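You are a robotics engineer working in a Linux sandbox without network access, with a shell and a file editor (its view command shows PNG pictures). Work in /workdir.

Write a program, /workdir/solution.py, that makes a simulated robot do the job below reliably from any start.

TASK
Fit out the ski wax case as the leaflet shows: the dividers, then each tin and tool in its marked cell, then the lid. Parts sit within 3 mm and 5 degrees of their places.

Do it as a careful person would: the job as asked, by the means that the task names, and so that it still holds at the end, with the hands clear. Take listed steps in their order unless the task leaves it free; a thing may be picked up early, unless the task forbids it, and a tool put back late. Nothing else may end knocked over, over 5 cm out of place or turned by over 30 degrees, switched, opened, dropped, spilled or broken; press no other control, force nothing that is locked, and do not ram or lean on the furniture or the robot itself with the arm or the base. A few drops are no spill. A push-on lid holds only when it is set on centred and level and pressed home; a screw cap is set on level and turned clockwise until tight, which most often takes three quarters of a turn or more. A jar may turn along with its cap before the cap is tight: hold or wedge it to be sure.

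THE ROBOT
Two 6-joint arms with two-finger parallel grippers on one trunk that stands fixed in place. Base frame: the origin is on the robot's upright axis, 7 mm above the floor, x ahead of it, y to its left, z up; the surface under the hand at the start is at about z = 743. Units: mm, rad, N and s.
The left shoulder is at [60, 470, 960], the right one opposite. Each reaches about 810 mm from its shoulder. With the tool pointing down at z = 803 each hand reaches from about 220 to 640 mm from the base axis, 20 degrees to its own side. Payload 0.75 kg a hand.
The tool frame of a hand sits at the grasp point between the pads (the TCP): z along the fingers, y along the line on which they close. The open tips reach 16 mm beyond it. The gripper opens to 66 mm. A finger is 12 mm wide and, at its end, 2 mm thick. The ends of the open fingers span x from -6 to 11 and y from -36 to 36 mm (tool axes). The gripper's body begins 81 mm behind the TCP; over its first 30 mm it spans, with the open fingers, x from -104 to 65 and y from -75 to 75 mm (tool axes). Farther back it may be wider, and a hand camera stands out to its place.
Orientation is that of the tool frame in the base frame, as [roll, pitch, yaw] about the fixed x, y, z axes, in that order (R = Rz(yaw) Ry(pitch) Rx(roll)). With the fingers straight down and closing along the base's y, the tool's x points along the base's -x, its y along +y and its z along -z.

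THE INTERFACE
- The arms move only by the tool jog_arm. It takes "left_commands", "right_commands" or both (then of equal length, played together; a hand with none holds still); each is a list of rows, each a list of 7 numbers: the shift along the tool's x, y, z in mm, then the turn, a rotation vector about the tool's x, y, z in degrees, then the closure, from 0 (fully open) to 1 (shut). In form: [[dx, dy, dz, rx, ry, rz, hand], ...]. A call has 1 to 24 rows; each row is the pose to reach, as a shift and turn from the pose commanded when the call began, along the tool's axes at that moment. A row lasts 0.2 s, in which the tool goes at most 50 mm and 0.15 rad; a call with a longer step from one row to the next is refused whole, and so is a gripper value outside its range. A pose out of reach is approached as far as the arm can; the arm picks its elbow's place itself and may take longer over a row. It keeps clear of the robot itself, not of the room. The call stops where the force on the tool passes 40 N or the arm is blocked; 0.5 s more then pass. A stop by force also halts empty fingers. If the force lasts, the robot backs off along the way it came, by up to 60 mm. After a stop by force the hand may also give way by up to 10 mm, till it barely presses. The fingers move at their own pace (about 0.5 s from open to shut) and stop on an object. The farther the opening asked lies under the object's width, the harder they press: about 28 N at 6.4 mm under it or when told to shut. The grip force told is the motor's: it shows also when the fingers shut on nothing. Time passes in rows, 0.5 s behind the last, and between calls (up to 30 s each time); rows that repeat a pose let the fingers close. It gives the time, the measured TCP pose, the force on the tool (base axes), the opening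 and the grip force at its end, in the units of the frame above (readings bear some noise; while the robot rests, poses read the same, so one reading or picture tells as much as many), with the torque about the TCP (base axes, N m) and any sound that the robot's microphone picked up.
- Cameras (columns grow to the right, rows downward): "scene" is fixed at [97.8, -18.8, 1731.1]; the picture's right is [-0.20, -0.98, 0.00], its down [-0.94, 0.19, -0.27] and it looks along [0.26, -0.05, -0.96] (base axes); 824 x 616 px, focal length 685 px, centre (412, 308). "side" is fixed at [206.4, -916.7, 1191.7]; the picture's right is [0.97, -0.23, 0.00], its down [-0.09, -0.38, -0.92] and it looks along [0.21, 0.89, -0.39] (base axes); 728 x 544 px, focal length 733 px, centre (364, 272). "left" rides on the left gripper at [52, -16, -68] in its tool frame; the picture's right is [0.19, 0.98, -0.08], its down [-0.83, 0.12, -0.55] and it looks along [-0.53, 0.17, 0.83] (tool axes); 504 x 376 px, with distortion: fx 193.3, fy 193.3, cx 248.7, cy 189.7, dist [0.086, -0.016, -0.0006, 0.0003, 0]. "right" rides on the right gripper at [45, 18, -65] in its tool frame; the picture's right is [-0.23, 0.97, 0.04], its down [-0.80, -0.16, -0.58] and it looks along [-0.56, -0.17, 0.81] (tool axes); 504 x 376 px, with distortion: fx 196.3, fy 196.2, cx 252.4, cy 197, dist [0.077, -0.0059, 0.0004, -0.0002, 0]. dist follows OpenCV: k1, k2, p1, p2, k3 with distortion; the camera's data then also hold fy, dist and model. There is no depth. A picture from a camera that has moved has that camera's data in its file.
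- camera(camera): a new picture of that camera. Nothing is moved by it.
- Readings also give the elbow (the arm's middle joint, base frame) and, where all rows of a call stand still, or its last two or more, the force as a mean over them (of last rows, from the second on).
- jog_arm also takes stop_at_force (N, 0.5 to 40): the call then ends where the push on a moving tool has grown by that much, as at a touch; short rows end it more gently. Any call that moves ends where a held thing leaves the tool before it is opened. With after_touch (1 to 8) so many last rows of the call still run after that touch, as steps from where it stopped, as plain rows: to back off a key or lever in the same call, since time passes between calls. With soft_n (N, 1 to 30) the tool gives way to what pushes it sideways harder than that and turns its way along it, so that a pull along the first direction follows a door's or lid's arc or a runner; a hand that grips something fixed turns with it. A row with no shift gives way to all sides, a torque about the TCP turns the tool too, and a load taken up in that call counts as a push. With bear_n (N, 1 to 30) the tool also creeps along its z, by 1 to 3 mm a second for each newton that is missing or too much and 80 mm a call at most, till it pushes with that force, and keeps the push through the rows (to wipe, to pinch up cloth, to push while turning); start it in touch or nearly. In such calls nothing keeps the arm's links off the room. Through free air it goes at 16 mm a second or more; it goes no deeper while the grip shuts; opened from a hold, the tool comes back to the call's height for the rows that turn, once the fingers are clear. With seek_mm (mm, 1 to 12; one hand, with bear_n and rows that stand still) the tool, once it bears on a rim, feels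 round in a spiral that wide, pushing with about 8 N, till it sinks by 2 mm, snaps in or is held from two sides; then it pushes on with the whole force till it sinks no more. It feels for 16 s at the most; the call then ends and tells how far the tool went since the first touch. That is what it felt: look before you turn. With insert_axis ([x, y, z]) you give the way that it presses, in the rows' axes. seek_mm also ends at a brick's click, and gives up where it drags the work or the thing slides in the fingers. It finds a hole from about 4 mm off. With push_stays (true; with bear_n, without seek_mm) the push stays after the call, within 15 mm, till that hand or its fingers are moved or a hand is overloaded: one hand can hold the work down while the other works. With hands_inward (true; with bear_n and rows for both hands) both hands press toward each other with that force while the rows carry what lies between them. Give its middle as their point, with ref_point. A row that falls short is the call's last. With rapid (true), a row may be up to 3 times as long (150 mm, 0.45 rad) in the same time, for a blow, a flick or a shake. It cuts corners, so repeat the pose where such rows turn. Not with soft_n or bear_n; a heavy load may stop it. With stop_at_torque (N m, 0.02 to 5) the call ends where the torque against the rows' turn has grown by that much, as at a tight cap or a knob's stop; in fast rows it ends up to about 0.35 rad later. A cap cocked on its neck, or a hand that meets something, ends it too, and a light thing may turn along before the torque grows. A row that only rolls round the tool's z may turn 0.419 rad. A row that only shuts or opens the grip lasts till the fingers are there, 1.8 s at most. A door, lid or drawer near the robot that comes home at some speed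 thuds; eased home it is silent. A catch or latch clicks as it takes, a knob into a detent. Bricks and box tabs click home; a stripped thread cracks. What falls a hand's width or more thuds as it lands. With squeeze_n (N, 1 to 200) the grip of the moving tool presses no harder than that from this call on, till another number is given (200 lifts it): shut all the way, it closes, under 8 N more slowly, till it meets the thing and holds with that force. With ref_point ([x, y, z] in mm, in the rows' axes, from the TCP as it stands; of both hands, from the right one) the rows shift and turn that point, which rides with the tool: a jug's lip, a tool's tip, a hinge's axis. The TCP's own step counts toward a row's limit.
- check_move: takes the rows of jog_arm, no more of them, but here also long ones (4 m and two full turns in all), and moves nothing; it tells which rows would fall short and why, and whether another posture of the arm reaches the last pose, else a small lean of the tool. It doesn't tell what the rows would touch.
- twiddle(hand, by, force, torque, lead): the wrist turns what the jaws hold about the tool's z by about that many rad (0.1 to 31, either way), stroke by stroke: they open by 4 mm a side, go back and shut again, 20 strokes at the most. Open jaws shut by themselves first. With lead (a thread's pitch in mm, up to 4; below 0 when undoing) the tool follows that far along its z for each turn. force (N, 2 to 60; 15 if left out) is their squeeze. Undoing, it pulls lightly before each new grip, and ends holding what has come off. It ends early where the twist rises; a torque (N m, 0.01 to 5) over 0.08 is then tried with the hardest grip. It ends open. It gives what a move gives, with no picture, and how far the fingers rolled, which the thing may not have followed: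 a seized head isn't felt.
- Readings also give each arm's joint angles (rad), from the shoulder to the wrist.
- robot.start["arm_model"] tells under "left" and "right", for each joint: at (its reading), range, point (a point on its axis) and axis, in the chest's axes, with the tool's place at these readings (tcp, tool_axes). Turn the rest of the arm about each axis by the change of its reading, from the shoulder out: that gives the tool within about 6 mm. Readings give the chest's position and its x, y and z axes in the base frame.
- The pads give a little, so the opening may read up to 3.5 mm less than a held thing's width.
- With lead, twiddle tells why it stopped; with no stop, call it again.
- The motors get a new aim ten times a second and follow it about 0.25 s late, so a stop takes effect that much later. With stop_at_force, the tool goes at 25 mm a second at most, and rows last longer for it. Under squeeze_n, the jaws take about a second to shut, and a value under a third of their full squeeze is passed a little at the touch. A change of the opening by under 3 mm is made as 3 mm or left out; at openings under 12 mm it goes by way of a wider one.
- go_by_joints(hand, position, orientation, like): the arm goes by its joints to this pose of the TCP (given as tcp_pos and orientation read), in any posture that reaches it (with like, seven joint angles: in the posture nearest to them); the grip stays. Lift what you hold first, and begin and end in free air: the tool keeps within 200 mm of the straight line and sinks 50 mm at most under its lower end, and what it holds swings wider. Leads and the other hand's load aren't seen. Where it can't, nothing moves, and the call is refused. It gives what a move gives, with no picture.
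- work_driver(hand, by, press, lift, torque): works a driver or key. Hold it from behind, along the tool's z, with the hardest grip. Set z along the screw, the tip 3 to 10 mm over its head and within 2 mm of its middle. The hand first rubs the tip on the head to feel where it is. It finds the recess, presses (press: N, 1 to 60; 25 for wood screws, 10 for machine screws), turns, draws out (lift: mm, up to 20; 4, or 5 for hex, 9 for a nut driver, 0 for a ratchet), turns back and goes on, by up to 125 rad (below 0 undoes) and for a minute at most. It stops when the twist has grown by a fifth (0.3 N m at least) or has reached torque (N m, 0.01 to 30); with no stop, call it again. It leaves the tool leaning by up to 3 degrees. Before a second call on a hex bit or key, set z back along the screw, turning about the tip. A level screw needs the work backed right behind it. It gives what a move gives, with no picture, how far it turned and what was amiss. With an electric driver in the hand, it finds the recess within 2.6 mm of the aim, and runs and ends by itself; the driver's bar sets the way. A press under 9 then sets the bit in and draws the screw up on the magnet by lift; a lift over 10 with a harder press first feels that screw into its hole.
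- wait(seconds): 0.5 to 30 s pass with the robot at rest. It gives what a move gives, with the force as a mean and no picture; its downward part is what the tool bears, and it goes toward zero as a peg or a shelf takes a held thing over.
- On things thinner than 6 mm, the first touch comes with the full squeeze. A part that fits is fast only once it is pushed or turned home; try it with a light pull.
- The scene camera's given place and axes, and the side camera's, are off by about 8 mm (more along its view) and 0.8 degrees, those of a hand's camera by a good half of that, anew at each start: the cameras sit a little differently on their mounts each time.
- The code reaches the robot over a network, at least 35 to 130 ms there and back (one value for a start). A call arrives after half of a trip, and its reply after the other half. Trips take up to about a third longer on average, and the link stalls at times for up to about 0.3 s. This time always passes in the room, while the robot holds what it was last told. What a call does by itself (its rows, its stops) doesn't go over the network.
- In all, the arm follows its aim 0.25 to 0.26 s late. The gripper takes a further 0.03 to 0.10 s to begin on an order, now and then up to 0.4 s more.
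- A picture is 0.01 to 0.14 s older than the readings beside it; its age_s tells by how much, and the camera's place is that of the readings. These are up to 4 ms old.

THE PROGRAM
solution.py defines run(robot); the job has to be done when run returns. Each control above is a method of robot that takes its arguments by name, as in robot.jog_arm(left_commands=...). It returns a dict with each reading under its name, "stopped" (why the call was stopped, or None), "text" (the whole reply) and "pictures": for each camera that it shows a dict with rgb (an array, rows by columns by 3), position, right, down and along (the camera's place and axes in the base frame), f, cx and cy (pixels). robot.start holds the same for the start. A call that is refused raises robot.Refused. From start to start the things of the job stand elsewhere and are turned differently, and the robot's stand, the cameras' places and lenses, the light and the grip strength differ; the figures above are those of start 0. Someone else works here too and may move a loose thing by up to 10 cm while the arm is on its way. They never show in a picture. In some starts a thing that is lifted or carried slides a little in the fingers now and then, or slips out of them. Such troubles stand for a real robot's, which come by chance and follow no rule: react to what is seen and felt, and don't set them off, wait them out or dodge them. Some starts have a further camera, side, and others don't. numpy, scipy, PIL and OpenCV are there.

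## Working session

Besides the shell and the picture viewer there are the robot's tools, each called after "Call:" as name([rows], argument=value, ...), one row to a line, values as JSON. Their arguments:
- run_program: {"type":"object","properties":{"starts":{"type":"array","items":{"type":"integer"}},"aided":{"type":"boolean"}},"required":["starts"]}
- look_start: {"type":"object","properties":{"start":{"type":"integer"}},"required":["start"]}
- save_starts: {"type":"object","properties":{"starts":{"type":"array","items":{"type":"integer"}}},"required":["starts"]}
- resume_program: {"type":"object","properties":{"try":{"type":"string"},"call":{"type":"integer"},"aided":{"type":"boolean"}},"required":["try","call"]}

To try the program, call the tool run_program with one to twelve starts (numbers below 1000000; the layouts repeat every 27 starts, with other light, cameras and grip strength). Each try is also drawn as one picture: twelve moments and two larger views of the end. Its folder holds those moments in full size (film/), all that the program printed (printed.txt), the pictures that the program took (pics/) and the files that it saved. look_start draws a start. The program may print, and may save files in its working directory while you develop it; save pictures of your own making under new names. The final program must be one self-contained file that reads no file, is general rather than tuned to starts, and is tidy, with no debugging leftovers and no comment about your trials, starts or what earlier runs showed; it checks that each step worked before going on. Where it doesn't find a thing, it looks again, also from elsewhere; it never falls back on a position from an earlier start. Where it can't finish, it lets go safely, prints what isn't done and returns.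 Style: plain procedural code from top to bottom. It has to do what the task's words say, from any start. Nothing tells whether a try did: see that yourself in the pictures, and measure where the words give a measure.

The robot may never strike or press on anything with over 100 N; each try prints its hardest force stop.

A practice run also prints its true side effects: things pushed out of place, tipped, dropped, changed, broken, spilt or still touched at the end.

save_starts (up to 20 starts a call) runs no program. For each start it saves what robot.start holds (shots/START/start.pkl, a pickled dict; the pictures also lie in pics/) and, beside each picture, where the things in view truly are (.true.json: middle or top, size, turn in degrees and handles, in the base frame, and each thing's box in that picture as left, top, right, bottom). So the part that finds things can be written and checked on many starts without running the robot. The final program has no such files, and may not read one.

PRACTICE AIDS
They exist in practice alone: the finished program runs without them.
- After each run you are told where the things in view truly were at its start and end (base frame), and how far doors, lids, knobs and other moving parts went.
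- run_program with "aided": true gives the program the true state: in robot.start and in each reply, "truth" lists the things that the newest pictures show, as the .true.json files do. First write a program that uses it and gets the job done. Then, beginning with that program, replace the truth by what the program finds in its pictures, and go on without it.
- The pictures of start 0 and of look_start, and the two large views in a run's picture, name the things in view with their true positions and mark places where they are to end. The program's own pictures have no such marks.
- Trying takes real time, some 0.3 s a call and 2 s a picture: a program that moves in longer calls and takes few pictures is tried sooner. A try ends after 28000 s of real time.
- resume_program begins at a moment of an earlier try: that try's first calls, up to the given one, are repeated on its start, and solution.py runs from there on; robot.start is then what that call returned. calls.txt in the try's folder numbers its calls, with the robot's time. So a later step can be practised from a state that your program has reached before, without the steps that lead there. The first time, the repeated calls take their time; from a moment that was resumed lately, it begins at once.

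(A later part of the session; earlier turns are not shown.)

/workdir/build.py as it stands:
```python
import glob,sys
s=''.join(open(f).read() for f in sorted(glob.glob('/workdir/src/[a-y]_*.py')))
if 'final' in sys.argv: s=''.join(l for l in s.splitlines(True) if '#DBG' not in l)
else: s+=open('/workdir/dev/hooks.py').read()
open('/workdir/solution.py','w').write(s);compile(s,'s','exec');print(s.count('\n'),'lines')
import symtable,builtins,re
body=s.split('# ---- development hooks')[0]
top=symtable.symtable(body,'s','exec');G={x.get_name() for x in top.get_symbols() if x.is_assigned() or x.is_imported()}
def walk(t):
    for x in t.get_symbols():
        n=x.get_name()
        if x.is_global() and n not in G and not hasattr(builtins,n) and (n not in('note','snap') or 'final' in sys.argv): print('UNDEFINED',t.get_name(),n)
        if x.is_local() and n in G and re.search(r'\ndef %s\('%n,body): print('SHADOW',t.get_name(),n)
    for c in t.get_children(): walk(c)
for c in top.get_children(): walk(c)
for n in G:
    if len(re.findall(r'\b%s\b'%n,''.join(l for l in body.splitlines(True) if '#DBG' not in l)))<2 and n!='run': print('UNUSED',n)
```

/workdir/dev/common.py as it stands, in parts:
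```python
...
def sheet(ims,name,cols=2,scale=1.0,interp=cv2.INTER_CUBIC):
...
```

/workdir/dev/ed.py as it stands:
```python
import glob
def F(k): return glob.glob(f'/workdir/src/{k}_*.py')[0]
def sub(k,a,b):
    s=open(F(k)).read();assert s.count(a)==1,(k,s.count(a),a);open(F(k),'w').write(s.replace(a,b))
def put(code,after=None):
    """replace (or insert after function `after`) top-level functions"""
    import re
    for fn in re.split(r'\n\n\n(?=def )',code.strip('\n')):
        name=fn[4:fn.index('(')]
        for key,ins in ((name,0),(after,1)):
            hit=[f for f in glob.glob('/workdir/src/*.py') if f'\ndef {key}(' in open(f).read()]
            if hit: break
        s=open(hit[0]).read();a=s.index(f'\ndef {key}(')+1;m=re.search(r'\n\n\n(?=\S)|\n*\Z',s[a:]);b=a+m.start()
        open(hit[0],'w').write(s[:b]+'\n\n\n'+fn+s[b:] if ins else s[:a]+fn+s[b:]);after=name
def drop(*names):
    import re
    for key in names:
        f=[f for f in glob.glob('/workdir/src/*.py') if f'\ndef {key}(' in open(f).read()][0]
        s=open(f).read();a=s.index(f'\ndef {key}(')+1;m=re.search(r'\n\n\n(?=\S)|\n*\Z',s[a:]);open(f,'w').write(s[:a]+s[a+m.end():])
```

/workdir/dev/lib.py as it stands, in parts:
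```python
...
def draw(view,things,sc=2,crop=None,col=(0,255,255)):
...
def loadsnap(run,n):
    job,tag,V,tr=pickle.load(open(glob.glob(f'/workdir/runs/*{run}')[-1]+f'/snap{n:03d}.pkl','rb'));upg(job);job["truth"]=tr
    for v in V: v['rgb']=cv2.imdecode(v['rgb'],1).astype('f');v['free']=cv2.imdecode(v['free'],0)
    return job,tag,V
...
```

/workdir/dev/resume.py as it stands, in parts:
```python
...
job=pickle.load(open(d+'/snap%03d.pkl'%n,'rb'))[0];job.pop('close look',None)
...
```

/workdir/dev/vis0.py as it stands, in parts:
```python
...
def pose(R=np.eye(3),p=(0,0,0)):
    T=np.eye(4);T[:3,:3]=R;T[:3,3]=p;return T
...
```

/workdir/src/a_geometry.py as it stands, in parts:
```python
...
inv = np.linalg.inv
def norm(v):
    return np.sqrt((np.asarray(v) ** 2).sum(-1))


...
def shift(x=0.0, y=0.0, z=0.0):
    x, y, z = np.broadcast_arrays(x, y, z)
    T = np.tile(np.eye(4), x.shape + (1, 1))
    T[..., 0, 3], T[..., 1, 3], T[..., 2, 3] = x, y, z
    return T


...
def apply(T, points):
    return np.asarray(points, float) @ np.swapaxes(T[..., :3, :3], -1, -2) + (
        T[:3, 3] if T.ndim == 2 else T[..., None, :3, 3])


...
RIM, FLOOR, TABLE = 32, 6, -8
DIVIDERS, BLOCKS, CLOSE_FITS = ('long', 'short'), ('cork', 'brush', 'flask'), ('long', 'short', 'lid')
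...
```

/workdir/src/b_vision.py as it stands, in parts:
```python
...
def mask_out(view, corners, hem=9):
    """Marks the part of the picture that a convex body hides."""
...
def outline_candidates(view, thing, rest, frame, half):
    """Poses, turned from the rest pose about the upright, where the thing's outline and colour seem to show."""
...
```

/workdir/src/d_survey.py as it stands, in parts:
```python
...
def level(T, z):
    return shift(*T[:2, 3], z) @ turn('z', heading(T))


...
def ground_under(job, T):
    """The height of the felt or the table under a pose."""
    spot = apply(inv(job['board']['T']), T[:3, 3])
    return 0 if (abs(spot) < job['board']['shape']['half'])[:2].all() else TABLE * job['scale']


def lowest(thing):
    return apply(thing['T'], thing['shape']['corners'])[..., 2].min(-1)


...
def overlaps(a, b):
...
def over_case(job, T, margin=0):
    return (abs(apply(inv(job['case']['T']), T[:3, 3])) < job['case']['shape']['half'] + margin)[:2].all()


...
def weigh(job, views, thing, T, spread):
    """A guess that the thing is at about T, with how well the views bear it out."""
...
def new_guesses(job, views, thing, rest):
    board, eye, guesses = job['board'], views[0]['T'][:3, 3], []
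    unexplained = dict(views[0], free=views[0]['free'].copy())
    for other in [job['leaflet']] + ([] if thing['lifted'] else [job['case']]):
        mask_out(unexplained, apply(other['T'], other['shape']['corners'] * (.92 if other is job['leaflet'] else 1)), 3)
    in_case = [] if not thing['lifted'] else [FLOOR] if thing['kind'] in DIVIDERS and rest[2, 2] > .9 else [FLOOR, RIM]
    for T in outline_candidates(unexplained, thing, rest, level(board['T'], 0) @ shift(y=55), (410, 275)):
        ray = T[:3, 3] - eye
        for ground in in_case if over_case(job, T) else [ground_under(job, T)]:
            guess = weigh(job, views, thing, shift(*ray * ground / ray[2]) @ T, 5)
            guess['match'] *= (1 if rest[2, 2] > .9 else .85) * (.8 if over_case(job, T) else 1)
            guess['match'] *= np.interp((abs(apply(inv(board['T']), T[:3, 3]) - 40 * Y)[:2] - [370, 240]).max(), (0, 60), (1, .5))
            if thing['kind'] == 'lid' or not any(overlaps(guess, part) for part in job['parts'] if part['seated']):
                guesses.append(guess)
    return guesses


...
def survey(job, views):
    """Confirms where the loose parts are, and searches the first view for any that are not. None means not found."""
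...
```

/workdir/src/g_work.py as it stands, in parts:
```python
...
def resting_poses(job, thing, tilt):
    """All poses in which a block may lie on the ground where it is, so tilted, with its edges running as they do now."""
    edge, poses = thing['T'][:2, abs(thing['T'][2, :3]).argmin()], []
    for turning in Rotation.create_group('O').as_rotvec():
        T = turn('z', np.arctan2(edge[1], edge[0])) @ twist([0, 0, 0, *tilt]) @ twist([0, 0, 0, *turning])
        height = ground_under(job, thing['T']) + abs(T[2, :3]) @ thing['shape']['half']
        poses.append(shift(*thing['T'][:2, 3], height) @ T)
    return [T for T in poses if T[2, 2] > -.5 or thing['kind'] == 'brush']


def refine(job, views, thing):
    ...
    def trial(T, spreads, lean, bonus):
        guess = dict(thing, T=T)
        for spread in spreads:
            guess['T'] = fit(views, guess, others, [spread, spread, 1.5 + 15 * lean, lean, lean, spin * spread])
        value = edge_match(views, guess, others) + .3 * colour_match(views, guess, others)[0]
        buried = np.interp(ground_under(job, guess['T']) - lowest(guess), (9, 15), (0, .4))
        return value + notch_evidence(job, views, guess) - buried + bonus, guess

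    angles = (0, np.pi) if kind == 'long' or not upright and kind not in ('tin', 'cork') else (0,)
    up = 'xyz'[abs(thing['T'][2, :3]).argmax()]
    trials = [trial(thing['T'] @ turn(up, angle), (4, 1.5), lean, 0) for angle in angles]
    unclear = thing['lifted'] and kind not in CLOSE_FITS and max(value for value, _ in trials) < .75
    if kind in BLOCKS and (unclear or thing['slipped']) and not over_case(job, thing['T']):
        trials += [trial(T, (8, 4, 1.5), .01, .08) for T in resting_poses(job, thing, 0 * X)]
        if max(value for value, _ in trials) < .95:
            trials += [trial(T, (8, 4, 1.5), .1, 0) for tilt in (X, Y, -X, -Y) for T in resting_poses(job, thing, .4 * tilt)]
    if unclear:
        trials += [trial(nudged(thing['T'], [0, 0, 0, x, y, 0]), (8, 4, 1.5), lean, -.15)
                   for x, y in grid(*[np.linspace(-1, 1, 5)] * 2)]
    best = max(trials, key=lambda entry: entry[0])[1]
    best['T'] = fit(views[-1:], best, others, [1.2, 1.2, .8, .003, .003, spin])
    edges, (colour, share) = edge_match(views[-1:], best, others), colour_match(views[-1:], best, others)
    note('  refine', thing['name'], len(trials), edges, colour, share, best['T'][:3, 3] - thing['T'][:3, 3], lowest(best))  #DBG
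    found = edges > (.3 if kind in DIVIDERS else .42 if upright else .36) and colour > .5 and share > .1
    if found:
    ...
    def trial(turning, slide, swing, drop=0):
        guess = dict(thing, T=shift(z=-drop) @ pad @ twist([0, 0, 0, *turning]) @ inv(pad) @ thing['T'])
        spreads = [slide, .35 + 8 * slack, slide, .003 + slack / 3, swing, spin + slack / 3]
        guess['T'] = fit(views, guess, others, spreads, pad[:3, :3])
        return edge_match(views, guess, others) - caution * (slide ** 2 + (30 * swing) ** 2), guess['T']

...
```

```bash
cd /workdir/dev && python - <<'E'
from ed import *
sub('d',"""            guess = weigh(job, views, thing, shift(*ray * ground / ray[2]) @ T, 5)
""","""            starts = shift(*ray * ground / ray[2]) @ T @ shift([0, -8, 8] if thing['kind'] in DIVIDERS else [0])
            guess = max((weigh(job, views, thing, start, 5 if len(starts) == 1 else 3) for start in starts),
                        key=lambda guess: guess['match'])
""")
E
python ev1.py 114 40 19; python ev4.py long,short
```

```text
0
021_start29 short divider 43 0.52
long 82 bad 0 err [0.7 3.7] match [0.46 0.5  0.6 ]
short 82 bad 1 err [0.5 1. ] match [0.42 0.51 0.59]Traceback (most recent call last):
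  File "/workdir/dev/ev1.py", line 27, in <module>
    ims=[i for i in Pool(2).map(one,[int(a) for a in sys.argv[1:]] or [s for s in allstarts() if s in pickle.load(open('cams.pkl','rb'))],1) if i is not None];print(len(ims));sheet(ims[:6],'a',2)
                                                                                                                                                                               ~~~~~^^^^^^^^^^^^^^^
  File "/workdir/dev/common.py", line 12, in sheet
    h=max(i.shape[0] for i in ims); w=max(i.shape[1] for i in ims)
ValueError: max() iterable argument is empty
```

```bash
cd /workdir/dev && python - <<'E'
from ed import *
sub('d',"""            starts = shift(*ray * ground / ray[2]) @ T @ shift([0, -8, 8] if thing['kind'] in DIVIDERS else [0])
            guess = max((weigh(job, views, thing, start, 5 if len(starts) == 1 else 3) for start in starts),
                        key=lambda guess: guess['match'])
""","""            guess = max((weigh(job, views, thing, shift(*ray * ground / ray[2]) @ T @ shift(along), spread)
                         for along, spread in starts), key=lambda guess: guess['match'])
""")
sub('d',"""    for T in outline_candidates(unexplained,""","""    starts = [(0, 5)] + [(0, 3), (-8, 3), (8, 3)] * (thing['kind'] == 'short')
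    for T in outline_candidates(unexplained,""")
sub('g',"""        height = ground_under(job, thing['T']) + abs(T[2, :3]) @ thing['shape']['half']
        poses.append(shift(*thing['T'][:2, 3], height) @ T)
""","""        poses.append(shift(*thing['T'][:2, 3], ground + abs(T[2, :3]) @ thing['shape']['half']) @ T)
""")
sub('g',"""    for turning in Rotation.create_group('O')""","""    ground = max(lowest(thing), FLOOR * job['scale']) if over_case(job, thing['T']) else ground_under(job, thing['T'])
    for turning in Rotation.create_group('O')""")
sub('g',"""    if kind in BLOCKS and (unclear or thing['slipped']) and not over_case(job, thing['T']):
        trials += [trial(T, (8, 4, 1.5), .01, .08) for T in resting_poses(job, thing, 0 * X)]
        if max(value for value, _ in trials) < .95:
            trials += [trial(T, (8, 4, 1.5), .1, 0) for tilt in (X, Y, -X, -Y) for T in resting_poses(job, thing, .4 * tilt)]
""","""    if kind in BLOCKS and (unclear or thing['slipped']):
        bonus = -.1 if over_case(job, thing['T']) else .08
        trials += [trial(T, (8, 4, 1.5), .01, bonus) for T in resting_poses(job, thing, 0 * X)]
        for tilt in (X, Y, -X, -Y) if max(value for value, _ in trials) < .87 + bonus else ():
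            trials += [trial(T, (8, 4, 1.5), .1, bonus - .08) for T in resting_poses(job, thing, .4 * tilt)]
""")
E
python ev1.py 114 40 19 2>&1 | head -3; python ev4.py short; cat resume.py; python resume.py 027_66 102 "job['parts'][11]['slipped']=True"
```

```text
0
Traceback (most recent call last):
  File "/workdir/dev/ev1.py", line 27, in <module>
021_start29 short divider 43 0.52
short 82 bad 1 err [0.5 1.1] match [0.42 0.51 0.59]
# resume.py 019_22 100 [python code run on job] : builds a solution that goes on from that snap; prints the call number
import sys,os,pickle,base64,zlib,glob
r=sys.argv[1].replace('_','_start');n=int(sys.argv[2]);d=f'/workdir/runs/{r}'
job=pickle.load(open(d+'/snap%03d.pkl'%n,'rb'))[0];job.pop('close look',None)
for t in job['parts']+[job[k] for k in('case','board','stands','leaflet','trunk')]: t.pop('shape')
for t in job['parts']: t.setdefault('slipped',False)
os.system('cd /workdir; python build.py')
open('/workdir/solution.py','a').write('''
def _run(robot):
    import base64,zlib
    job=_pk.loads(zlib.decompress(base64.b64decode(%r)));job['robot']=robot;set_scale(job,job['scale'])
    for a in job['arms']: a['signs']=np.array([-a['side'],1,1,-a['side'],1,-a['side']])
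    %s
    fit_out(job);finish(job);print([t['name'] for t in job['parts'] if not t['seated']])
'''%(base64.b64encode(zlib.compress(pickle.dumps(job))),(sys.argv[3] if len(sys.argv)>3 else 'pass').replace('\n','\n    ')))
print([l for l in open(d+'/log.txt') if l.startswith('#%d '%n)][0][:40])
1792 lines
#102 c549 t887 survey (0.36 0.79 0.78)
```

```bash
cd /workdir/dev && sed -i "s/    for a in job\['arms'\]: a\['signs'\]=/    for a in job['arms']: a.setdefault('swing',.2);a['signs']=/" resume.py && python resume.py 027_66 102 "job['parts'][11]['slipped']=True"; cat > t79.py <<'E'
from ev4 import *
job,tag,V=loadsnap('021_start29',1);v=V[0]
old=[dict(p,col=(255,0,255)) for p in job['parts'][2:4]];print([p['match'] for p in old])
for p in job['parts'][2:4]: p['T'],p['match']=None,0
survey(job,V);print([p['match'] for p in job['parts'][:4]])
c=old[0]['T'][:3,3]
sheet([draw(v,old,4,(c,500,500)),draw(v,[p for p in job['parts'][:4] if p['T'] is not None],4,(c,500,500)),draw(v,job['parts'][2:4],.8)],'a',3)
E
python t79.py
```

```text
1792 lines
#102 c549 t887 survey (0.36 0.79 0.78)

[np.float64(0.5291029672219146), np.float64(0.486023745826918)]
[np.float64(0.7318996474565346), np.float64(0.6756317601258377), np.float64(0.5210790767519087), np.float64(0.49630074476177594)]
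```

View /workdir/v/a.png

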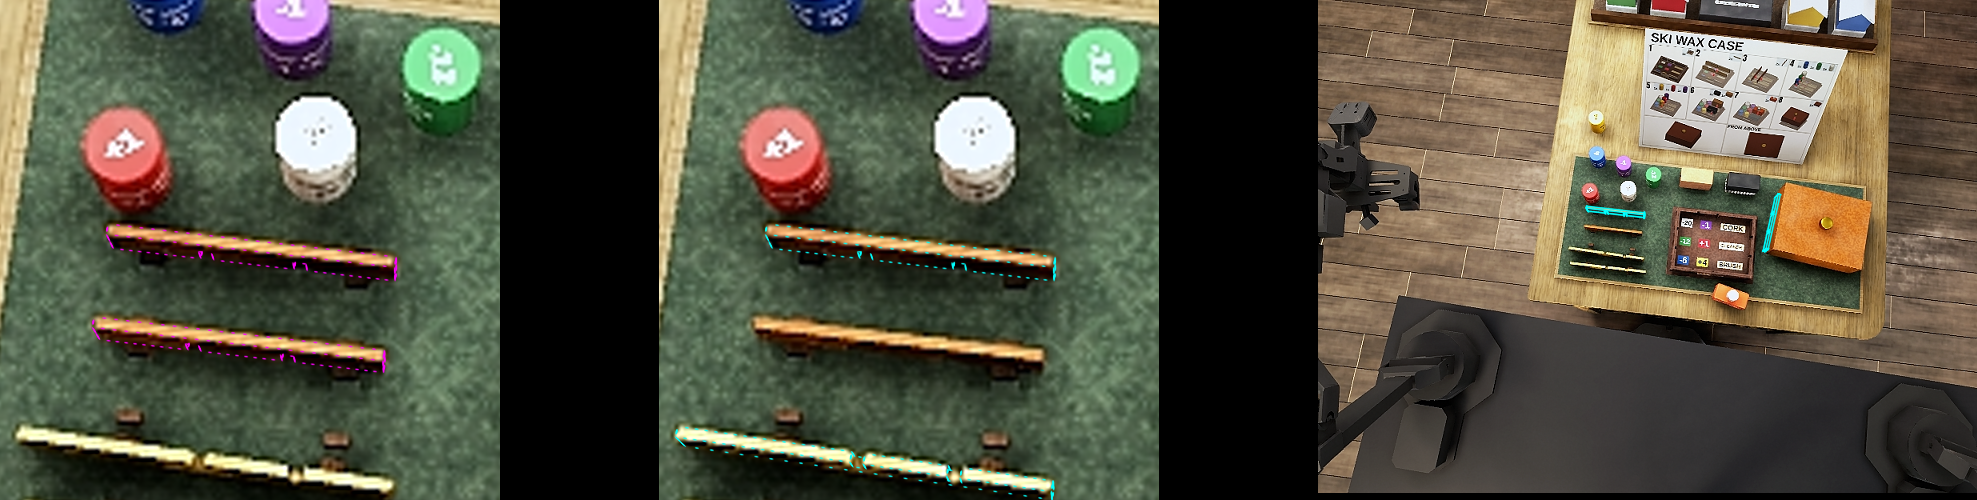

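Call:
resume_program(try="027_start66", call=549, aided=true)

```text
start 66: the program ran to its end; ended at 1408 s after 238 calls; force stops 0; side effects: none; picture: runs/029_start66/film.png
truly, at the start (base frame, mm): long divider middle [291.0, 226.0, 761.0], turned 92.0 degrees; short divider middle [366.0, 229.0, 761.0], turned 89.0 degrees; long divider middle [322.0, 212.0, 761.0], turned 93.0 degrees; short divider middle [426.0, 232.0, 761.0], turned 92.0 degrees; white wax tin middle [477.0, 270.0, 775.0], turned 151.0 degrees; green wax tin middle [593.0, 259.0, 767.0], turned -67.0 degrees; blue wax tin middle [541.0, 161.0, 775.0], turned -91.0 degrees; purple wax tin middle [523.0, 222.0, 775.0], turned 178.0 degrees; red wax tin middle [460.0, 221.0, 775.0], turned 138.0 degrees; yellow wax tin middle [522.0, 293.0, 775.0], turned 47.0 degrees; waxing cork middle [532.0, 57.0, 773.0], turned -88.0 degrees; black ski brush middle [536.0, -53.0, 773.0], turned -88.0 degrees; orange cleaner flask middle [352.0, -301.0, 775.0], turned -75.0 degrees; wax case lid middle [479.0, -229.0, 792.0], turned 92.0 degrees; ski wax case middle [385.0, -4.0, 764.0], turned -88.0 degrees; green project board middle [420.0, -3.0, 748.0], turned -88.0 degrees
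truly, at the end (base frame, mm): long divider middle [365.0, -9.0, 767.0], turned -88.0 degrees; short divider middle [386.0, 34.0, 767.0], turned -178.0 degrees; long divider middle [409.0, -7.0, 767.0], turned -88.0 degrees; short divider middle [387.0, -11.0, 767.0], turned -178.0 degrees; white wax tin middle [429.0, 59.0, 781.0], turned 31.0 degrees; green wax tin middle [384.0, 56.0, 781.0], turned -96.0 degrees; blue wax tin middle [340.0, 54.0, 781.0], turned -89.0 degrees; purple wax tin middle [431.0, 13.0, 781.0], turned 161.0 degrees; red wax tin middle [386.0, 12.0, 781.0], turned 53.0 degrees; yellow wax tin middle [341.0, 10.0, 781.0], turned -76.0 degrees; waxing cork middle [432.0, -50.0, 779.0], turned -89.0 degrees; black ski brush middle [344.0, -54.0, 779.0], turned 92.0 degrees; orange cleaner flask middle [387.0, -53.0, 781.0], turned -88.0 degrees; wax case lid middle [386.0, -9.0, 798.0], turned 92.0 degrees
[]
```

```bash
cd /workdir/dev && python sm.py 029; python score.py 029; python - <<'E'
from ed import *
put('''
def plausibility(job, thing, T):
    """From 0 to 1: things mostly stand upright on or near the board, and untouched dividers near their stands."""
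    beyond = (abs(apply(inv(job['board']['T']), T[:3, 3]) - 40 * Y)[:2] - [370, 240]).max()
    astray = thing['kind'] in DIVIDERS and not thing['lifted'] and norm((T - job['stands']['T'])[:2, 3]) > 190
    return np.interp(beyond, (0, 60), (1, .5)) * .85 ** (T[2, 2] < .9) * .8 ** over_case(job, T) * .7 ** astray


def new_guesses(job, views, thing, rest):
    """Weighed guesses from all over the first view, for a thing that lies turned about the upright from that pose."""
    eye, guesses = views[0]['T'][:3, 3], []
    unexplained = dict(views[0], free=views[0]['free'].copy())
    mask_out(unexplained, apply(job['leaflet']['T'], job['leaflet']['shape']['corners'] * .92), 3)
    if thing['lifted']:
        in_case = [FLOOR] if thing['kind'] in DIVIDERS and rest[2, 2] > .9 else [FLOOR, RIM]
    else:
        in_case = []
        mask_out(unexplained, apply(job['case']['T'], job['case']['shape']['corners']), 3)
    starts = [(0, 5)] + [(0, 3), (-8, 3), (8, 3)] * (thing['kind'] == 'short')
    for T in outline_candidates(unexplained, thing, rest, level(job['board']['T'], 0) @ shift(y=55), (410, 275)):
        ray = T[:3, 3] - eye
        for ground in in_case if over_case(job, T) else [ground_under(job, T)]:
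            guess = max((weigh(job, views, thing, shift(*ray * ground / ray[2]) @ T @ shift(along), spread)
                         for along, spread in starts), key=lambda guess: guess['match'])
            guess['match'] *= plausibility(job, thing, T)
            if thing['kind'] == 'lid' or not any(overlaps(guess, part) for part in job['parts'] if part['seated']):
                guesses.append(guess)
    return guesses
''', after='weigh')
E
cd /workdir; python build.py; cp -r src src_v36; cd dev; timeout 550 python mock.py 74 skip=13 2>&1 | grep -v "move\|line_up" | tail -12
```

```text
66:  bru bru*(21) NOPLAN bru*(35){-1,4,2°} bru*(15){-0,0,-4°} bru(9) fla lid | 1408s 21min
66 case moves: 0 | | lon0.4 lon0.4 sho0.5 sho0.1 whi1.4 gre0.8 blu0.6 pur0.1 red0.7 yel0.6 cor1.8 bru0.4 fla1.6 lid1.4
1802 lines
The case is fitted out and closed.
[]
```

Call:
run_program(starts=[74,100,101,102,104,105,106,108,109,112,114,116], aided=true)

```text
start 74: the program ran to its end; ended at 1152 s after 727 calls; force stops 0; side effects: none; picture: runs/030_start74/film.png
truly, at the start (base frame, mm): long divider middle [301.0, 51.0, 764.0], turned 85.0 degrees; short divider middle [390.0, 44.0, 764.0], turned 85.0 degrees; long divider middle [323.0, 39.0, 764.0], turned 82.0 degrees; short divider middle [434.0, 40.0, 764.0], turned -73.0 degrees; white wax tin middle [466.0, 101.0, 777.0], turned 103.0 degrees; green wax tin middle [490.0, 41.0, 777.0], turned -27.0 degrees; blue wax tin middle [547.0, 10.0, 777.0], turned 147.0 degrees; purple wax tin middle [599.0, 44.0, 770.0], turned -102.0 degrees; red wax tin middle [512.0, -60.0, 777.0], turned -127.0 degrees; yellow wax tin middle [542.0, 85.0, 777.0], turned -53.0 degrees; waxing cork middle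 [518.0, -147.0, 775.0], turned -95.0 degrees; black ski brush middle [508.0, -256.0, 775.0], turned -95.0 degrees; orange cleaner flask middle [289.0, -384.0, 778.0], turned -158.0 degrees; wax case lid middle [425.0, -497.0, 794.0], turned 128.0 degrees; ski wax case middle [365.0, -188.0, 767.0], turned -95.0 degrees; green project board middle [399.0, -191.0, 751.0], turned -95.0 degrees
truly, at the end (base frame, mm): long divider middle [390.0, -188.0, 769.0], turned -94.0 degrees; short divider middle [368.0, -189.0, 769.0], turned -4.0 degrees; long divider middle [346.0, -185.0, 769.0], turned -94.0 degrees; short divider middle [371.0, -145.0, 769.0], turned 176.0 degrees; white wax tin middle [418.0, -126.0, 783.0], turned 120.0 degrees; green wax tin middle [372.0, -122.0, 783.0], turned -72.0 degrees; blue wax tin middle [328.0, -119.0, 783.0], turned 151.0 degrees; purple wax tin middle [414.0, -170.0, 783.0], turned 34.0 degrees; red wax tin middle [370.0, -168.0, 783.0], turned -94.0 degrees; yellow wax tin middle [325.0, -164.0, 783.0], turned -84.0 degrees; waxing cork middle [408.0, -234.0, 781.0], turned -95.0 degrees; black ski brush middle [321.0, -229.0, 781.0], turned -94.0 degrees; orange cleaner flask middle [364.0, -232.0, 784.0], turned -94.0 degrees; wax case lid middle [367.0, -187.0, 800.0], turned -94.0 degrees
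The case is fitted out and closed.

start 100: the program ran to its end; ended at 1050 s after 641 calls; force stops 0; side effects: none; picture: runs/030_start100/film.png
truly, at the start (base frame, mm): long divider middle [274.0, 218.0, 777.0], turned 93.0 degrees; short divider middle [361.0, 223.0, 777.0], turned 93.0 degrees; long divider middle [317.0, 221.0, 777.0], turned 93.0 degrees; short divider middle [405.0, 225.0, 777.0], turned 93.0 degrees; white wax tin middle [453.0, 205.0, 791.0], turned -170.0 degrees; green wax tin middle [632.0, 255.0, 783.0], turned -126.0 degrees; blue wax tin middle [442.0, 158.0, 791.0], turned -5.0 degrees; purple wax tin middle [522.0, 227.0, 791.0], turned -134.0 degrees; red wax tin middle [462.0, 256.0, 791.0], turned 56.0 degrees; yellow wax tin middle [514.0, 145.0, 791.0], turned 123.0 degrees; waxing cork middle [512.0, 55.0, 789.0], turned -87.0 degrees; black ski brush middle [517.0, -52.0, 789.0], turned -87.0 degrees; orange cleaner flask middle [285.0, -218.0, 792.0], turned -99.0 degrees; wax case lid middle [427.0, -272.0, 808.0], turned -176.0 degrees; ski wax case middle [368.0, -6.0, 780.0], turned -87.0 degrees; green project board middle [402.0, -4.0, 765.0], turned -87.0 degrees
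truly, at the end (base frame, mm): long divider middle [345.0, -7.0, 783.0], turned -87.0 degrees; short divider middle [365.0, 35.0, 783.0], turned -177.0 degrees; long divider middle [389.0, -5.0, 783.0], turned -87.0 degrees; short divider middle [367.0, -9.0, 783.0], turned -177.0 degrees; white wax tin middle [408.0, 59.0, 797.0], turned -109.0 degrees; green wax tin middle [366.0, 56.0, 797.0], turned -23.0 degrees; blue wax tin middle [319.0, 54.0, 797.0], turned 21.0 degrees; purple wax tin middle [409.0, 16.0, 797.0], turned -164.0 degrees; red wax tin middle [366.0, 15.0, 797.0], turned -52.0 degrees; yellow wax tin middle [322.0, 11.0, 797.0], turned -94.0 degrees; waxing cork middle [414.0, -47.0, 795.0], turned -87.0 degrees; black ski brush middle [326.0, -53.0, 795.0], turned 94.0 degrees; orange cleaner flask middle [368.0, -49.0, 797.0], turned -87.0 degrees; wax case lid middle [367.0, -7.0, 814.0], turned -87.0 degrees
The case is fitted out and closed.

start 101: the program ran to its end; ended at 1111 s after 721 calls; force stops 0; side effects: none; picture: runs/030_start101/film.png
truly, at the start (base frame, mm): long divider middle [301.0, 51.0, 764.0], turned 85.0 degrees; short divider middle [390.0, 44.0, 764.0], turned 85.0 degrees; long divider middle [323.0, 39.0, 764.0], turned 82.0 degrees; short divider middle [434.0, 40.0, 764.0], turned -73.0 degrees; white wax tin middle [466.0, 101.0, 777.0], turned 103.0 degrees; green wax tin middle [490.0, 41.0, 777.0], turned -27.0 degrees; blue wax tin middle [547.0, 10.0, 777.0], turned 147.0 degrees; purple wax tin middle [599.0, 44.0, 770.0], turned -102.0 degrees; red wax tin middle [512.0, -60.0, 777.0], turned -127.0 degrees; yellow wax tin middle [542.0, 85.0, 777.0], turned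 -53.0 degrees; waxing cork middle [518.0, -147.0, 775.0], turned -95.0 degrees; black ski brush middle [508.0, -256.0, 775.0], turned -95.0 degrees; orange cleaner flask middle [289.0, -384.0, 778.0], turned -158.0 degrees; wax case lid middle [425.0, -497.0, 794.0], turned 128.0 degrees; ski wax case middle [365.0, -188.0, 767.0], turned -95.0 degrees; green project board middle [399.0, -191.0, 751.0], turned -95.0 degrees
truly, at the end (base frame, mm): long divider middle [390.0, -188.0, 769.0], turned -95.0 degrees; short divider middle [367.0, -189.0, 769.0], turned -5.0 degrees; long divider middle [344.0, -185.0, 769.0], turned -95.0 degrees; short divider middle [370.0, -145.0, 769.0], turned 175.0 degrees; white wax tin middle [417.0, -126.0, 783.0], turned 29.0 degrees; green wax tin middle [370.0, -123.0, 783.0], turned -86.0 degrees; blue wax tin middle [327.0, -119.0, 783.0], turned 147.0 degrees; purple wax tin middle [413.0, -171.0, 783.0], turned 173.0 degrees; red wax tin middle [368.0, -168.0, 783.0], turned -84.0 degrees; yellow wax tin middle [324.0, -164.0, 783.0], turned 173.0 degrees; waxing cork middle [407.0, -235.0, 781.0], turned -94.0 degrees; black ski brush middle [318.0, -227.0, 781.0], turned -95.0 degrees; orange cleaner flask middle [362.0, -231.0, 784.0], turned -95.0 degrees; wax case lid middle [368.0, -187.0, 800.0], turned 85.0 degrees
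The case is fitted out and closed.

start 102: the program ran to its end; ended at 1245 s after 757 calls; force stops 0; side effects: none; picture: runs/030_start102/film.png
truly, at the start (base frame, mm): long divider middle [280.0, 189.0, 771.0], turned 120.0 degrees; short divider middle [353.0, 232.0, 771.0], turned 120.0 degrees; long divider middle [317.0, 211.0, 771.0], turned 120.0 degrees; short divider middle [374.0, 250.0, 771.0], turned 121.0 degrees; white wax tin middle [454.0, 290.0, 785.0], turned -138.0 degrees; green wax tin middle [520.0, 257.0, 785.0], turned 17.0 degrees; blue wax tin middle [519.0, 380.0, 768.0], turned 125.0 degrees; purple wax tin middle [392.0, 323.0, 785.0], turned -92.0 degrees; red wax tin middle [569.0, 381.0, 777.0], turned 125.0 degrees; yellow wax tin middle [447.0, 228.0, 785.0], turned -24.0 degrees; waxing cork middle [556.0, 154.0, 783.0], turned -60.0 degrees; black ski brush middle [608.0, 64.0, 783.0], turned -60.0 degrees; orange cleaner flask middle [511.0, -274.0, 785.0], turned 27.0 degrees; wax case lid middle [653.0, -201.0, 801.0], turned -44.0 degrees; ski wax case leaflet middle [725.0, 192.0, 876.0], turned -60.0 degrees; ski wax case middle [460.0, 38.0, 774.0], turned -60.0 degrees
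truly, at the end (base frame, mm): long divider middle [444.0, 26.0, 777.0], turned -60.0 degrees; short divider middle [464.0, 34.0, 777.0], turned -150.0 degrees; long divider middle [481.0, 47.0, 777.0], turned -60.0 degrees; short divider middle [442.0, 71.0, 777.0], turned -150.0 degrees; white wax tin middle [468.0, 110.0, 790.0], turned -123.0 degrees; green wax tin middle [432.0, 89.0, 790.0], turned 60.0 degrees; blue wax tin middle [395.0, 68.0, 790.0], turned 75.0 degrees; purple wax tin middle [489.0, 74.0, 790.0], turned -108.0 degrees; red wax tin middle [453.0, 54.0, 790.0], turned -111.0 degrees; yellow wax tin middle [417.0, 31.0, 790.0], turned -35.0 degrees; waxing cork middle [520.0, 21.0, 788.0], turned -60.0 degrees; black ski brush middle [448.0, -21.0, 788.0], turned -59.0 degrees; orange cleaner flask middle [482.0, -1.0, 791.0], turned 121.0 degrees; wax case lid middle [462.0, 37.0, 806.0], turned -60.0 degrees
The case is fitted out and closed.

start 104: the program ran to its end; ended at 1121 s after 612 calls; force stops 0; side effects: none; picture: runs/030_start104/film.png
truly, at the start (base frame, mm): long divider middle [251.0, 270.0, 775.0], turned 103.0 degrees; short divider middle [318.0, 289.0, 775.0], turned 103.0 degrees; long divider middle [290.0, 290.0, 775.0], turned 103.0 degrees; short divider middle [361.0, 301.0, 775.0], turned 104.0 degrees; white wax tin middle [388.0, 376.0, 788.0], turned -109.0 degrees; green wax tin middle [452.0, 374.0, 788.0], turned -104.0 degrees; blue wax tin middle [576.0, 376.0, 780.0], turned -126.0 degrees; purple wax tin middle [465.0, 270.0, 788.0], turned 8.0 degrees; red wax tin middle [483.0, 315.0, 788.0], turned 179.0 degrees; yellow wax tin middle [420.0, 221.0, 788.0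], turned 60.0 degrees; waxing cork middle [503.0, 154.0, 786.0], turned -77.0 degrees; black ski brush middle [526.0, 53.0, 786.0], turned -77.0 degrees; orange cleaner flask middle [311.0, -111.0, 788.0], turned -60.0 degrees; wax case lid middle [507.0, -147.0, 804.0], turned -173.0 degrees; ski wax case middle [377.0, 73.0, 777.0], turned -77.0 degrees; green project board middle [409.0, 80.0, 763.0], turned -77.0 degrees
truly, at the end (base frame, mm): long divider middle [359.0, 65.0, 780.0], turned -77.0 degrees; short divider middle [381.0, 67.0, 780.0], turned -168.0 degrees; long divider middle [401.0, 74.0, 780.0], turned -78.0 degrees; short divider middle [371.0, 108.0, 780.0], turned -168.0 degrees; white wax tin middle [408.0, 139.0, 793.0], turned -155.0 degrees; green wax tin middle [366.0, 129.0, 793.0], turned -90.0 degrees; blue wax tin middle [325.0, 120.0, 793.0], turned 126.0 degrees; purple wax tin middle [417.0, 97.0, 793.0], turned 29.0 degrees; red wax tin middle [376.0, 89.0, 793.0], turned 107.0 degrees; yellow wax tin middle [335.0, 79.0, 793.0], turned -14.0 degrees; waxing cork middle [430.0, 38.0, 791.0], turned -78.0 degrees; black ski brush middle [571.0, 84.0, 777.0], turned -81.0 degrees; orange cleaner flask middle [312.0, -111.0, 788.0], turned -60.0 degrees; wax case lid middle [508.0, -148.0, 804.0], turned -173.0 degrees
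Not in place: brush, flask, lid.

start 105: the program ran to its end; ended at 1238 s after 775 calls; force stops 0; side effects: none; picture: runs/030_start105/film.png
truly, at the start (base frame, mm): long divider middle [281.0, 117.0, 774.0], turned 80.0 degrees; short divider middle [368.0, 102.0, 774.0], turned -100.0 degrees; long divider middle [324.0, 109.0, 774.0], turned 80.0 degrees; short divider middle [411.0, 94.0, 774.0], turned 80.0 degrees; white wax tin middle [539.0, 119.0, 788.0], turned -123.0 degrees; green wax tin middle [468.0, 55.0, 788.0], turned 86.0 degrees; blue wax tin middle [647.0, 120.0, 780.0], turned 116.0 degrees; purple wax tin middle [459.0, 126.0, 788.0], turned -156.0 degrees; red wax tin middle [509.0, 10.0, 788.0], turned 123.0 degrees; yellow wax tin middle [459.0, 4.0, 788.0], turned -159.0 degrees; waxing cork middle [477.0, -97.0, 786.0], turned -100.0 degrees; black ski brush middle [458.0, -204.0, 786.0], turned -100.0 degrees; orange cleaner flask middle [220.0, -264.0, 788.0], turned 76.0 degrees; wax case lid middle [346.0, -362.0, 804.0], turned 101.0 degrees; ski wax case middle [322.0, -125.0, 777.0], turned -100.0 degrees; green project board middle [356.0, -131.0, 762.0], turned -100.0 degrees
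truly, at the end (base frame, mm): long divider middle [345.0, -128.0, 780.0], turned -100.0 degrees; short divider middle [330.0, -83.0, 780.0], turned -10.0 degrees; long divider middle [301.0, -120.0, 780.0], turned -100.0 degrees; short divider middle [323.0, -127.0, 780.0], turned -10.0 degrees; white wax tin middle [377.0, -70.0, 794.0], turned -134.0 degrees; green wax tin middle [334.0, -61.0, 794.0], turned 117.0 degrees; blue wax tin middle [289.0, -54.0, 794.0], turned 102.0 degrees; purple wax tin middle [370.0, -114.0, 794.0], turned -119.0 degrees; red wax tin middle [326.0, -106.0, 794.0], turned 122.0 degrees; yellow wax tin middle [283.0, -98.0, 794.0], turned -178.0 degrees; waxing cork middle [358.0, -175.0, 792.0], turned -100.0 degrees; black ski brush middle [272.0, -161.0, 792.0], turned -100.0 degrees; orange cleaner flask middle [315.0, -168.0, 794.0], turned 79.0 degrees; wax case lid middle [323.0, -124.0, 810.0], turned 80.0 degrees
The case is fitted out and closed.

start 106: the program ran to its end; ended at 961 s after 403 calls; force stops 0; side effects: none; picture: runs/030_start106/film.png
truly, at the start (base frame, mm): long divider middle [381.0, 119.0, 773.0], turned 96.0 degrees; short divider middle [464.0, 128.0, 773.0], turned 96.0 degrees; long divider middle [432.0, 109.0, 773.0], turned 103.0 degrees; short divider middle [505.0, 132.0, 773.0], turned 96.0 degrees; white wax tin middle [652.0, 222.0, 778.0], turned -54.0 degrees; green wax tin middle [597.0, 91.0, 786.0], turned -162.0 degrees; blue wax tin middle [551.0, 126.0, 786.0], turned -36.0 degrees; purple wax tin middle [546.0, 60.0, 786.0], turned 44.0 degrees; red wax tin middle [620.0, 134.0, 786.0], turned -104.0 degrees; yellow wax tin middle [563.0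, 199.0, 786.0], turned -120.0 degrees; waxing cork middle [615.0, -23.0, 784.0], turned -84.0 degrees; black ski brush middle [627.0, -124.0, 784.0], turned -84.0 degrees; orange cleaner flask middle [371.0, -301.0, 783.0], turned 117.0 degrees; wax case lid middle [556.0, -310.0, 801.0], turned -169.0 degrees; ski wax case middle [483.0, -89.0, 775.0], turned -84.0 degrees; green project board middle [515.0, -85.0, 761.0], turned -84.0 degrees
truly, at the end (base frame, mm): long divider middle [461.0, -91.0, 778.0], turned -84.0 degrees; short divider middle [373.0, 20.0, 763.0], turned 104.0 degrees; long divider middle [502.0, -86.0, 778.0], turned -84.0 degrees; short divider middle [477.0, -50.0, 778.0], turned -174.0 degrees; white wax tin middle [652.0, 222.0, 778.0], turned -54.0 degrees; green wax tin middle [597.0, 91.0, 786.0], turned -162.0 degrees; blue wax tin middle [550.0, 126.0, 786.0], turned -36.0 degrees; purple wax tin middle [545.0, 60.0, 786.0], turned 44.0 degrees; red wax tin middle [619.0, 134.0, 786.0], turned -104.0 degrees; yellow wax tin middle [562.0, 200.0, 786.0], turned -119.0 degrees; waxing cork middle [615.0, -23.0, 784.0], turned -84.0 degrees; black ski brush middle [626.0, -124.0, 784.0], turned -84.0 degrees; orange cleaner flask middle [370.0, -301.0, 783.0], turned 116.0 degrees; wax case lid middle [555.0, -310.0, 801.0], turned -169.0 degrees
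Not in place: short divider, white tin, green tin, blue tin, purple tin, red tin, yellow tin, cork, brush, flask, lid.

start 108: the program ran to its end; ended at 1301 s after 835 calls; force stops 0; side effects: none; picture: runs/030_start108/film.png
truly, at the start (base frame, mm): long divider middle [324.0, 127.0, 764.0], turned 82.0 degrees; short divider middle [385.0, 117.0, 764.0], turned 85.0 degrees; long divider middle [361.0, 117.0, 764.0], turned 90.0 degrees; short divider middle [450.0, 117.0, 764.0], turned 90.0 degrees; white wax tin middle [497.0, 18.0, 778.0], turned 168.0 degrees; green wax tin middle [644.0, 135.0, 770.0], turned -119.0 degrees; blue wax tin middle [577.0, 172.0, 778.0], turned -75.0 degrees; purple wax tin middle [563.0, 17.0, 778.0], turned 110.0 degrees; red wax tin middle [555.0, 113.0, 778.0], turned 141.0 degrees; yellow wax tin middle [487.0, 126.0, 778.0], turned 169.0 degrees; waxing cork middle [548.0, -63.0, 776.0], turned -90.0 degrees; black ski brush middle [547.0, -172.0, 776.0], turned -90.0 degrees; orange cleaner flask middle [312.0, -429.0, 778.0], turned 101.0 degrees; wax case lid middle [454.0, -386.0, 795.0], turned 0.0 degrees; ski wax case middle [399.0, -116.0, 767.0], turned -90.0 degrees; green project board middle [434.0, -116.0, 752.0], turned -90.0 degrees
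truly, at the end (base frame, mm): long divider middle [376.0, -113.0, 770.0], turned -90.0 degrees; short divider middle [398.0, -71.0, 770.0], turned 0.0 degrees; long divider middle [420.0, -113.0, 770.0], turned -90.0 degrees; short divider middle [398.0, -116.0, 770.0], turned 0.0 degrees; white wax tin middle [441.0, -49.0, 784.0], turned 154.0 degrees; green wax tin middle [398.0, -50.0, 784.0], turned -89.0 degrees; blue wax tin middle [353.0, -49.0, 784.0], turned -46.0 degrees; purple wax tin middle [441.0, -94.0, 784.0], turned 80.0 degrees; red wax tin middle [398.0, -94.0, 784.0], turned 65.0 degrees; yellow wax tin middle [353.0, -93.0, 784.0], turned 126.0 degrees; waxing cork middle [443.0, -158.0, 782.0], turned -90.0 degrees; black ski brush middle [354.0, -158.0, 782.0], turned -90.0 degrees; orange cleaner flask middle [398.0, -158.0, 784.0], turned 91.0 degrees; wax case lid middle [398.0, -113.0, 801.0], turned 91.0 degrees
The case is fitted out and closed.

start 109: the program ran to its end; ended at 1119 s after 707 calls; force stops 0; side effects: none; picture: runs/030_start109/film.png
truly, at the start (base frame, mm): long divider middle [258.0, 112.0, 762.0], turned 94.0 degrees; short divider middle [341.0, 117.0, 762.0], turned 94.0 degrees; long divider middle [317.0, 101.0, 762.0], turned 88.0 degrees; short divider middle [390.0, 129.0, 763.0], turned 86.0 degrees; white wax tin middle [495.0, 106.0, 775.0], turned 161.0 degrees; green wax tin middle [636.0, 172.0, 767.0], turned 51.0 degrees; blue wax tin middle [449.0, 182.0, 775.0], turned -104.0 degrees; purple wax tin middle [485.0, 44.0, 775.0], turned 34.0 degrees; red wax tin middle [440.0, 101.0, 775.0], turned -134.0 degrees; yellow wax tin middle [417.0, 55.0, 775.0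], turned -15.0 degrees; waxing cork middle [486.0, -41.0, 773.0], turned -86.0 degrees; black ski brush middle [492.0, -143.0, 773.0], turned -86.0 degrees; orange cleaner flask middle [279.0, -330.0, 775.0], turned 175.0 degrees; wax case lid middle [442.0, -308.0, 790.0], turned 91.0 degrees; ski wax case middle [350.0, -101.0, 764.0], turned -86.0 degrees; green project board middle [383.0, -99.0, 750.0], turned -86.0 degrees
truly, at the end (base frame, mm): long divider middle [378.0, -93.0, 767.0], turned -87.0 degrees; short divider middle [355.0, -55.0, 767.0], turned 3.0 degrees; long divider middle [336.0, -95.0, 767.0], turned -87.0 degrees; short divider middle [357.0, -97.0, 767.0], turned -177.0 degrees; white wax tin middle [396.0, -31.0, 780.0], turned 146.0 degrees; green wax tin middle [355.0, -35.0, 780.0], turned 97.0 degrees; blue wax tin middle [313.0, -37.0, 780.0], turned -69.0 degrees; purple wax tin middle [397.0, -73.0, 780.0], turned -14.0 degrees; red wax tin middle [356.0, -78.0, 780.0], turned 161.0 degrees; yellow wax tin middle [314.0, -78.0, 780.0], turned -48.0 degrees; waxing cork middle [401.0, -134.0, 778.0], turned -87.0 degrees; black ski brush middle [318.0, -138.0, 778.0], turned -87.0 degrees; orange cleaner flask middle [359.0, -136.0, 781.0], turned 93.0 degrees; wax case lid middle [357.0, -95.0, 796.0], turned 93.0 degrees
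The case is fitted out and closed.

start 112: the program ran to its end; ended at 997 s after 635 calls; force stops 0; side effects: none; picture: runs/030_start112/film.png
truly, at the start (base frame, mm): long divider middle [281.0, 78.0, 761.0], turned 83.0 degrees; short divider middle [354.0, 69.0, 761.0], turned 80.0 degrees; long divider middle [311.0, 77.0, 761.0], turned 80.0 degrees; short divider middle [398.0, 61.0, 761.0], turned 80.0 degrees; white wax tin middle [505.0, 41.0, 774.0], turned -99.0 degrees; green wax tin middle [514.0, 88.0, 774.0], turned 167.0 degrees; blue wax tin middle [585.0, 46.0, 767.0], turned -1.0 degrees; purple wax tin middle [446.0, -31.0, 774.0], turned 112.0 degrees; red wax tin middle [495.0, -18.0, 774.0], turned -81.0 degrees; yellow wax tin middle [448.0, 34.0, 774.0], turned 108.0 degrees; waxing cork middle [463.0, -131.0, 772.0], turned -100.0 degrees; black ski brush middle [444.0, -237.0, 772.0], turned -100.0 degrees; orange cleaner flask middle [213.0, -390.0, 775.0], turned -103.0 degrees; wax case lid middle [331.0, -395.0, 791.0], turned 92.0 degrees; ski wax case middle [308.0, -158.0, 764.0], turned -100.0 degrees; green project board middle [342.0, -164.0, 748.0], turned -100.0 degrees
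truly, at the end (base frame, mm): long divider middle [287.0, -153.0, 767.0], turned -100.0 degrees; short divider middle [308.0, -160.0, 767.0], turned -10.0 degrees; long divider middle [330.0, -161.0, 767.0], turned -100.0 degrees; short divider middle [316.0, -116.0, 767.0], turned -10.0 degrees; white wax tin middle [363.0, -102.0, 780.0], turned -68.0 degrees; green wax tin middle [319.0, -94.0, 780.0], turned 167.0 degrees; blue wax tin middle [276.0, -86.0, 780.0], turned -17.0 degrees; purple wax tin middle [355.0, -146.0, 780.0], turned 127.0 degrees; red wax tin middle [312.0, -138.0, 780.0], turned -97.0 degrees; yellow wax tin middle [270.0, -131.0, 780.0], turned 110.0 degrees; waxing cork middle [343.0, -210.0, 778.0], turned -100.0 degrees; black ski brush middle [257.0, -193.0, 778.0], turned -101.0 degrees; orange cleaner flask middle [300.0, -201.0, 781.0], turned -100.0 degrees; wax case lid middle [308.0, -158.0, 797.0], turned 80.0 degrees
The case is fitted out and closed.

start 114: the program ran to its end; ended at 1176 s after 727 calls; force stops 0; side effects: none; picture: runs/030_start114/film.png
truly, at the start (base frame, mm): long divider middle [308.0, 102.0, 761.0], turned 83.0 degrees; short divider middle [394.0, 92.0, 761.0], turned 83.0 degrees; long divider middle [351.0, 97.0, 761.0], turned 83.0 degrees; short divider middle [421.0, 99.0, 761.0], turned 76.0 degrees; white wax tin middle [529.0, 31.0, 775.0], turned -159.0 degrees; green wax tin middle [519.0, 147.0, 775.0], turned 55.0 degrees; blue wax tin middle [653.0, 112.0, 767.0], turned -38.0 degrees; purple wax tin middle [497.0, 78.0, 775.0], turned 53.0 degrees; red wax tin middle [464.0, 21.0, 775.0], turned 34.0 degrees; yellow wax tin middle [545.0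, 81.0, 775.0], turned 150.0 degrees; waxing cork middle [511.0, -96.0, 773.0], turned -97.0 degrees; black ski brush middle [498.0, -201.0, 773.0], turned -97.0 degrees; orange cleaner flask middle [247.0, -388.0, 775.0], turned -8.0 degrees; wax case lid middle [409.0, -405.0, 791.0], turned -3.0 degrees; ski wax case middle [362.0, -131.0, 764.0], turned -97.0 degrees; green project board middle [395.0, -135.0, 749.0], turned -97.0 degrees
truly, at the end (base frame, mm): long divider middle [386.0, -129.0, 767.0], turned -97.0 degrees; short divider middle [364.0, -130.0, 767.0], turned 173.0 degrees; long divider middle [343.0, -124.0, 767.0], turned -97.0 degrees; short divider middle [369.0, -87.0, 767.0], turned 174.0 degrees; white wax tin middle [414.0, -69.0, 780.0], turned -143.0 degrees; green wax tin middle [370.0, -65.0, 780.0], turned 53.0 degrees; blue wax tin middle [328.0, -61.0, 780.0], turned -22.0 degrees; purple wax tin middle [410.0, -113.0, 780.0], turned -52.0 degrees; red wax tin middle [365.0, -108.0, 780.0], turned 16.0 degrees; yellow wax tin middle [323.0, -103.0, 780.0], turned 18.0 degrees; waxing cork middle [402.0, -174.0, 779.0], turned -96.0 degrees; black ski brush middle [317.0, -165.0, 779.0], turned -96.0 degrees; orange cleaner flask middle [359.0, -170.0, 781.0], turned -96.0 degrees; wax case lid middle [365.0, -127.0, 797.0], turned 83.0 degrees
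The case is fitted out and closed.

start 116: the program ran to its end; ended at 1479 s after 978 calls; force stops 0; side effects: none; picture: runs/030_start116/film.png
truly, at the start (base frame, mm): long divider middle [322.0, 21.0, 769.0], turned 86.0 degrees; short divider middle [422.0, 24.0, 769.0], turned 88.0 degrees; long divider middle [348.0, 33.0, 769.0], turned 84.0 degrees; short divider middle [452.0, 13.0, 769.0], turned -94.0 degrees; white wax tin middle [571.0, -69.0, 783.0], turned -47.0 degrees; green wax tin middle [568.0, 52.0, 783.0], turned -65.0 degrees; blue wax tin middle [506.0, -69.0, 783.0], turned -25.0 degrees; purple wax tin middle [689.0, 60.0, 775.0], turned -105.0 degrees; red wax tin middle [483.0, -13.0, 783.0], turned -127.0 degrees; yellow wax tin middle [513.0, 70.0, 783.0], turned 151.0 degrees; waxing cork middle [536.0, -166.0, 781.0], turned -94.0 degrees; black ski brush middle [530.0, -271.0, 781.0], turned -94.0 degrees; orange cleaner flask middle [251.0, -444.0, 782.0], turned -1.0 degrees; wax case lid middle [441.0, -439.0, 799.0], turned -108.0 degrees; ski wax case middle [389.0, -209.0, 772.0], turned -94.0 degrees; green project board middle [423.0, -211.0, 757.0], turned -94.0 degrees
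truly, at the end (base frame, mm): long divider middle [414.0, -206.0, 775.0], turned -94.0 degrees; short divider middle [396.0, -164.0, 775.0], turned -4.0 degrees; long divider middle [371.0, -203.0, 775.0], turned -94.0 degrees; short divider middle [393.0, -208.0, 775.0], turned 176.0 degrees; white wax tin middle [439.0, -146.0, 789.0], turned -64.0 degrees; green wax tin middle [398.0, -144.0, 789.0], turned -99.0 degrees; blue wax tin middle [354.0, -140.0, 789.0], turned -58.0 degrees; purple wax tin middle [437.0, -189.0, 789.0], turned 27.0 degrees; red wax tin middle [394.0, -187.0, 789.0], turned -97.0 degrees; yellow wax tin middle [351.0, -183.0, 789.0], turned 108.0 degrees; waxing cork middle [433.0, -252.0, 787.0], turned -94.0 degrees; black ski brush middle [347.0, -244.0, 787.0], turned -95.0 degrees; orange cleaner flask middle [389.0, -247.0, 789.0], turned 86.0 degrees; wax case lid middle [393.0, -206.0, 805.0], turned -94.0 degrees; ski wax case middle [393.0, -205.0, 772.0], turned -94.0 degrees
The case is fitted out and closed.
```

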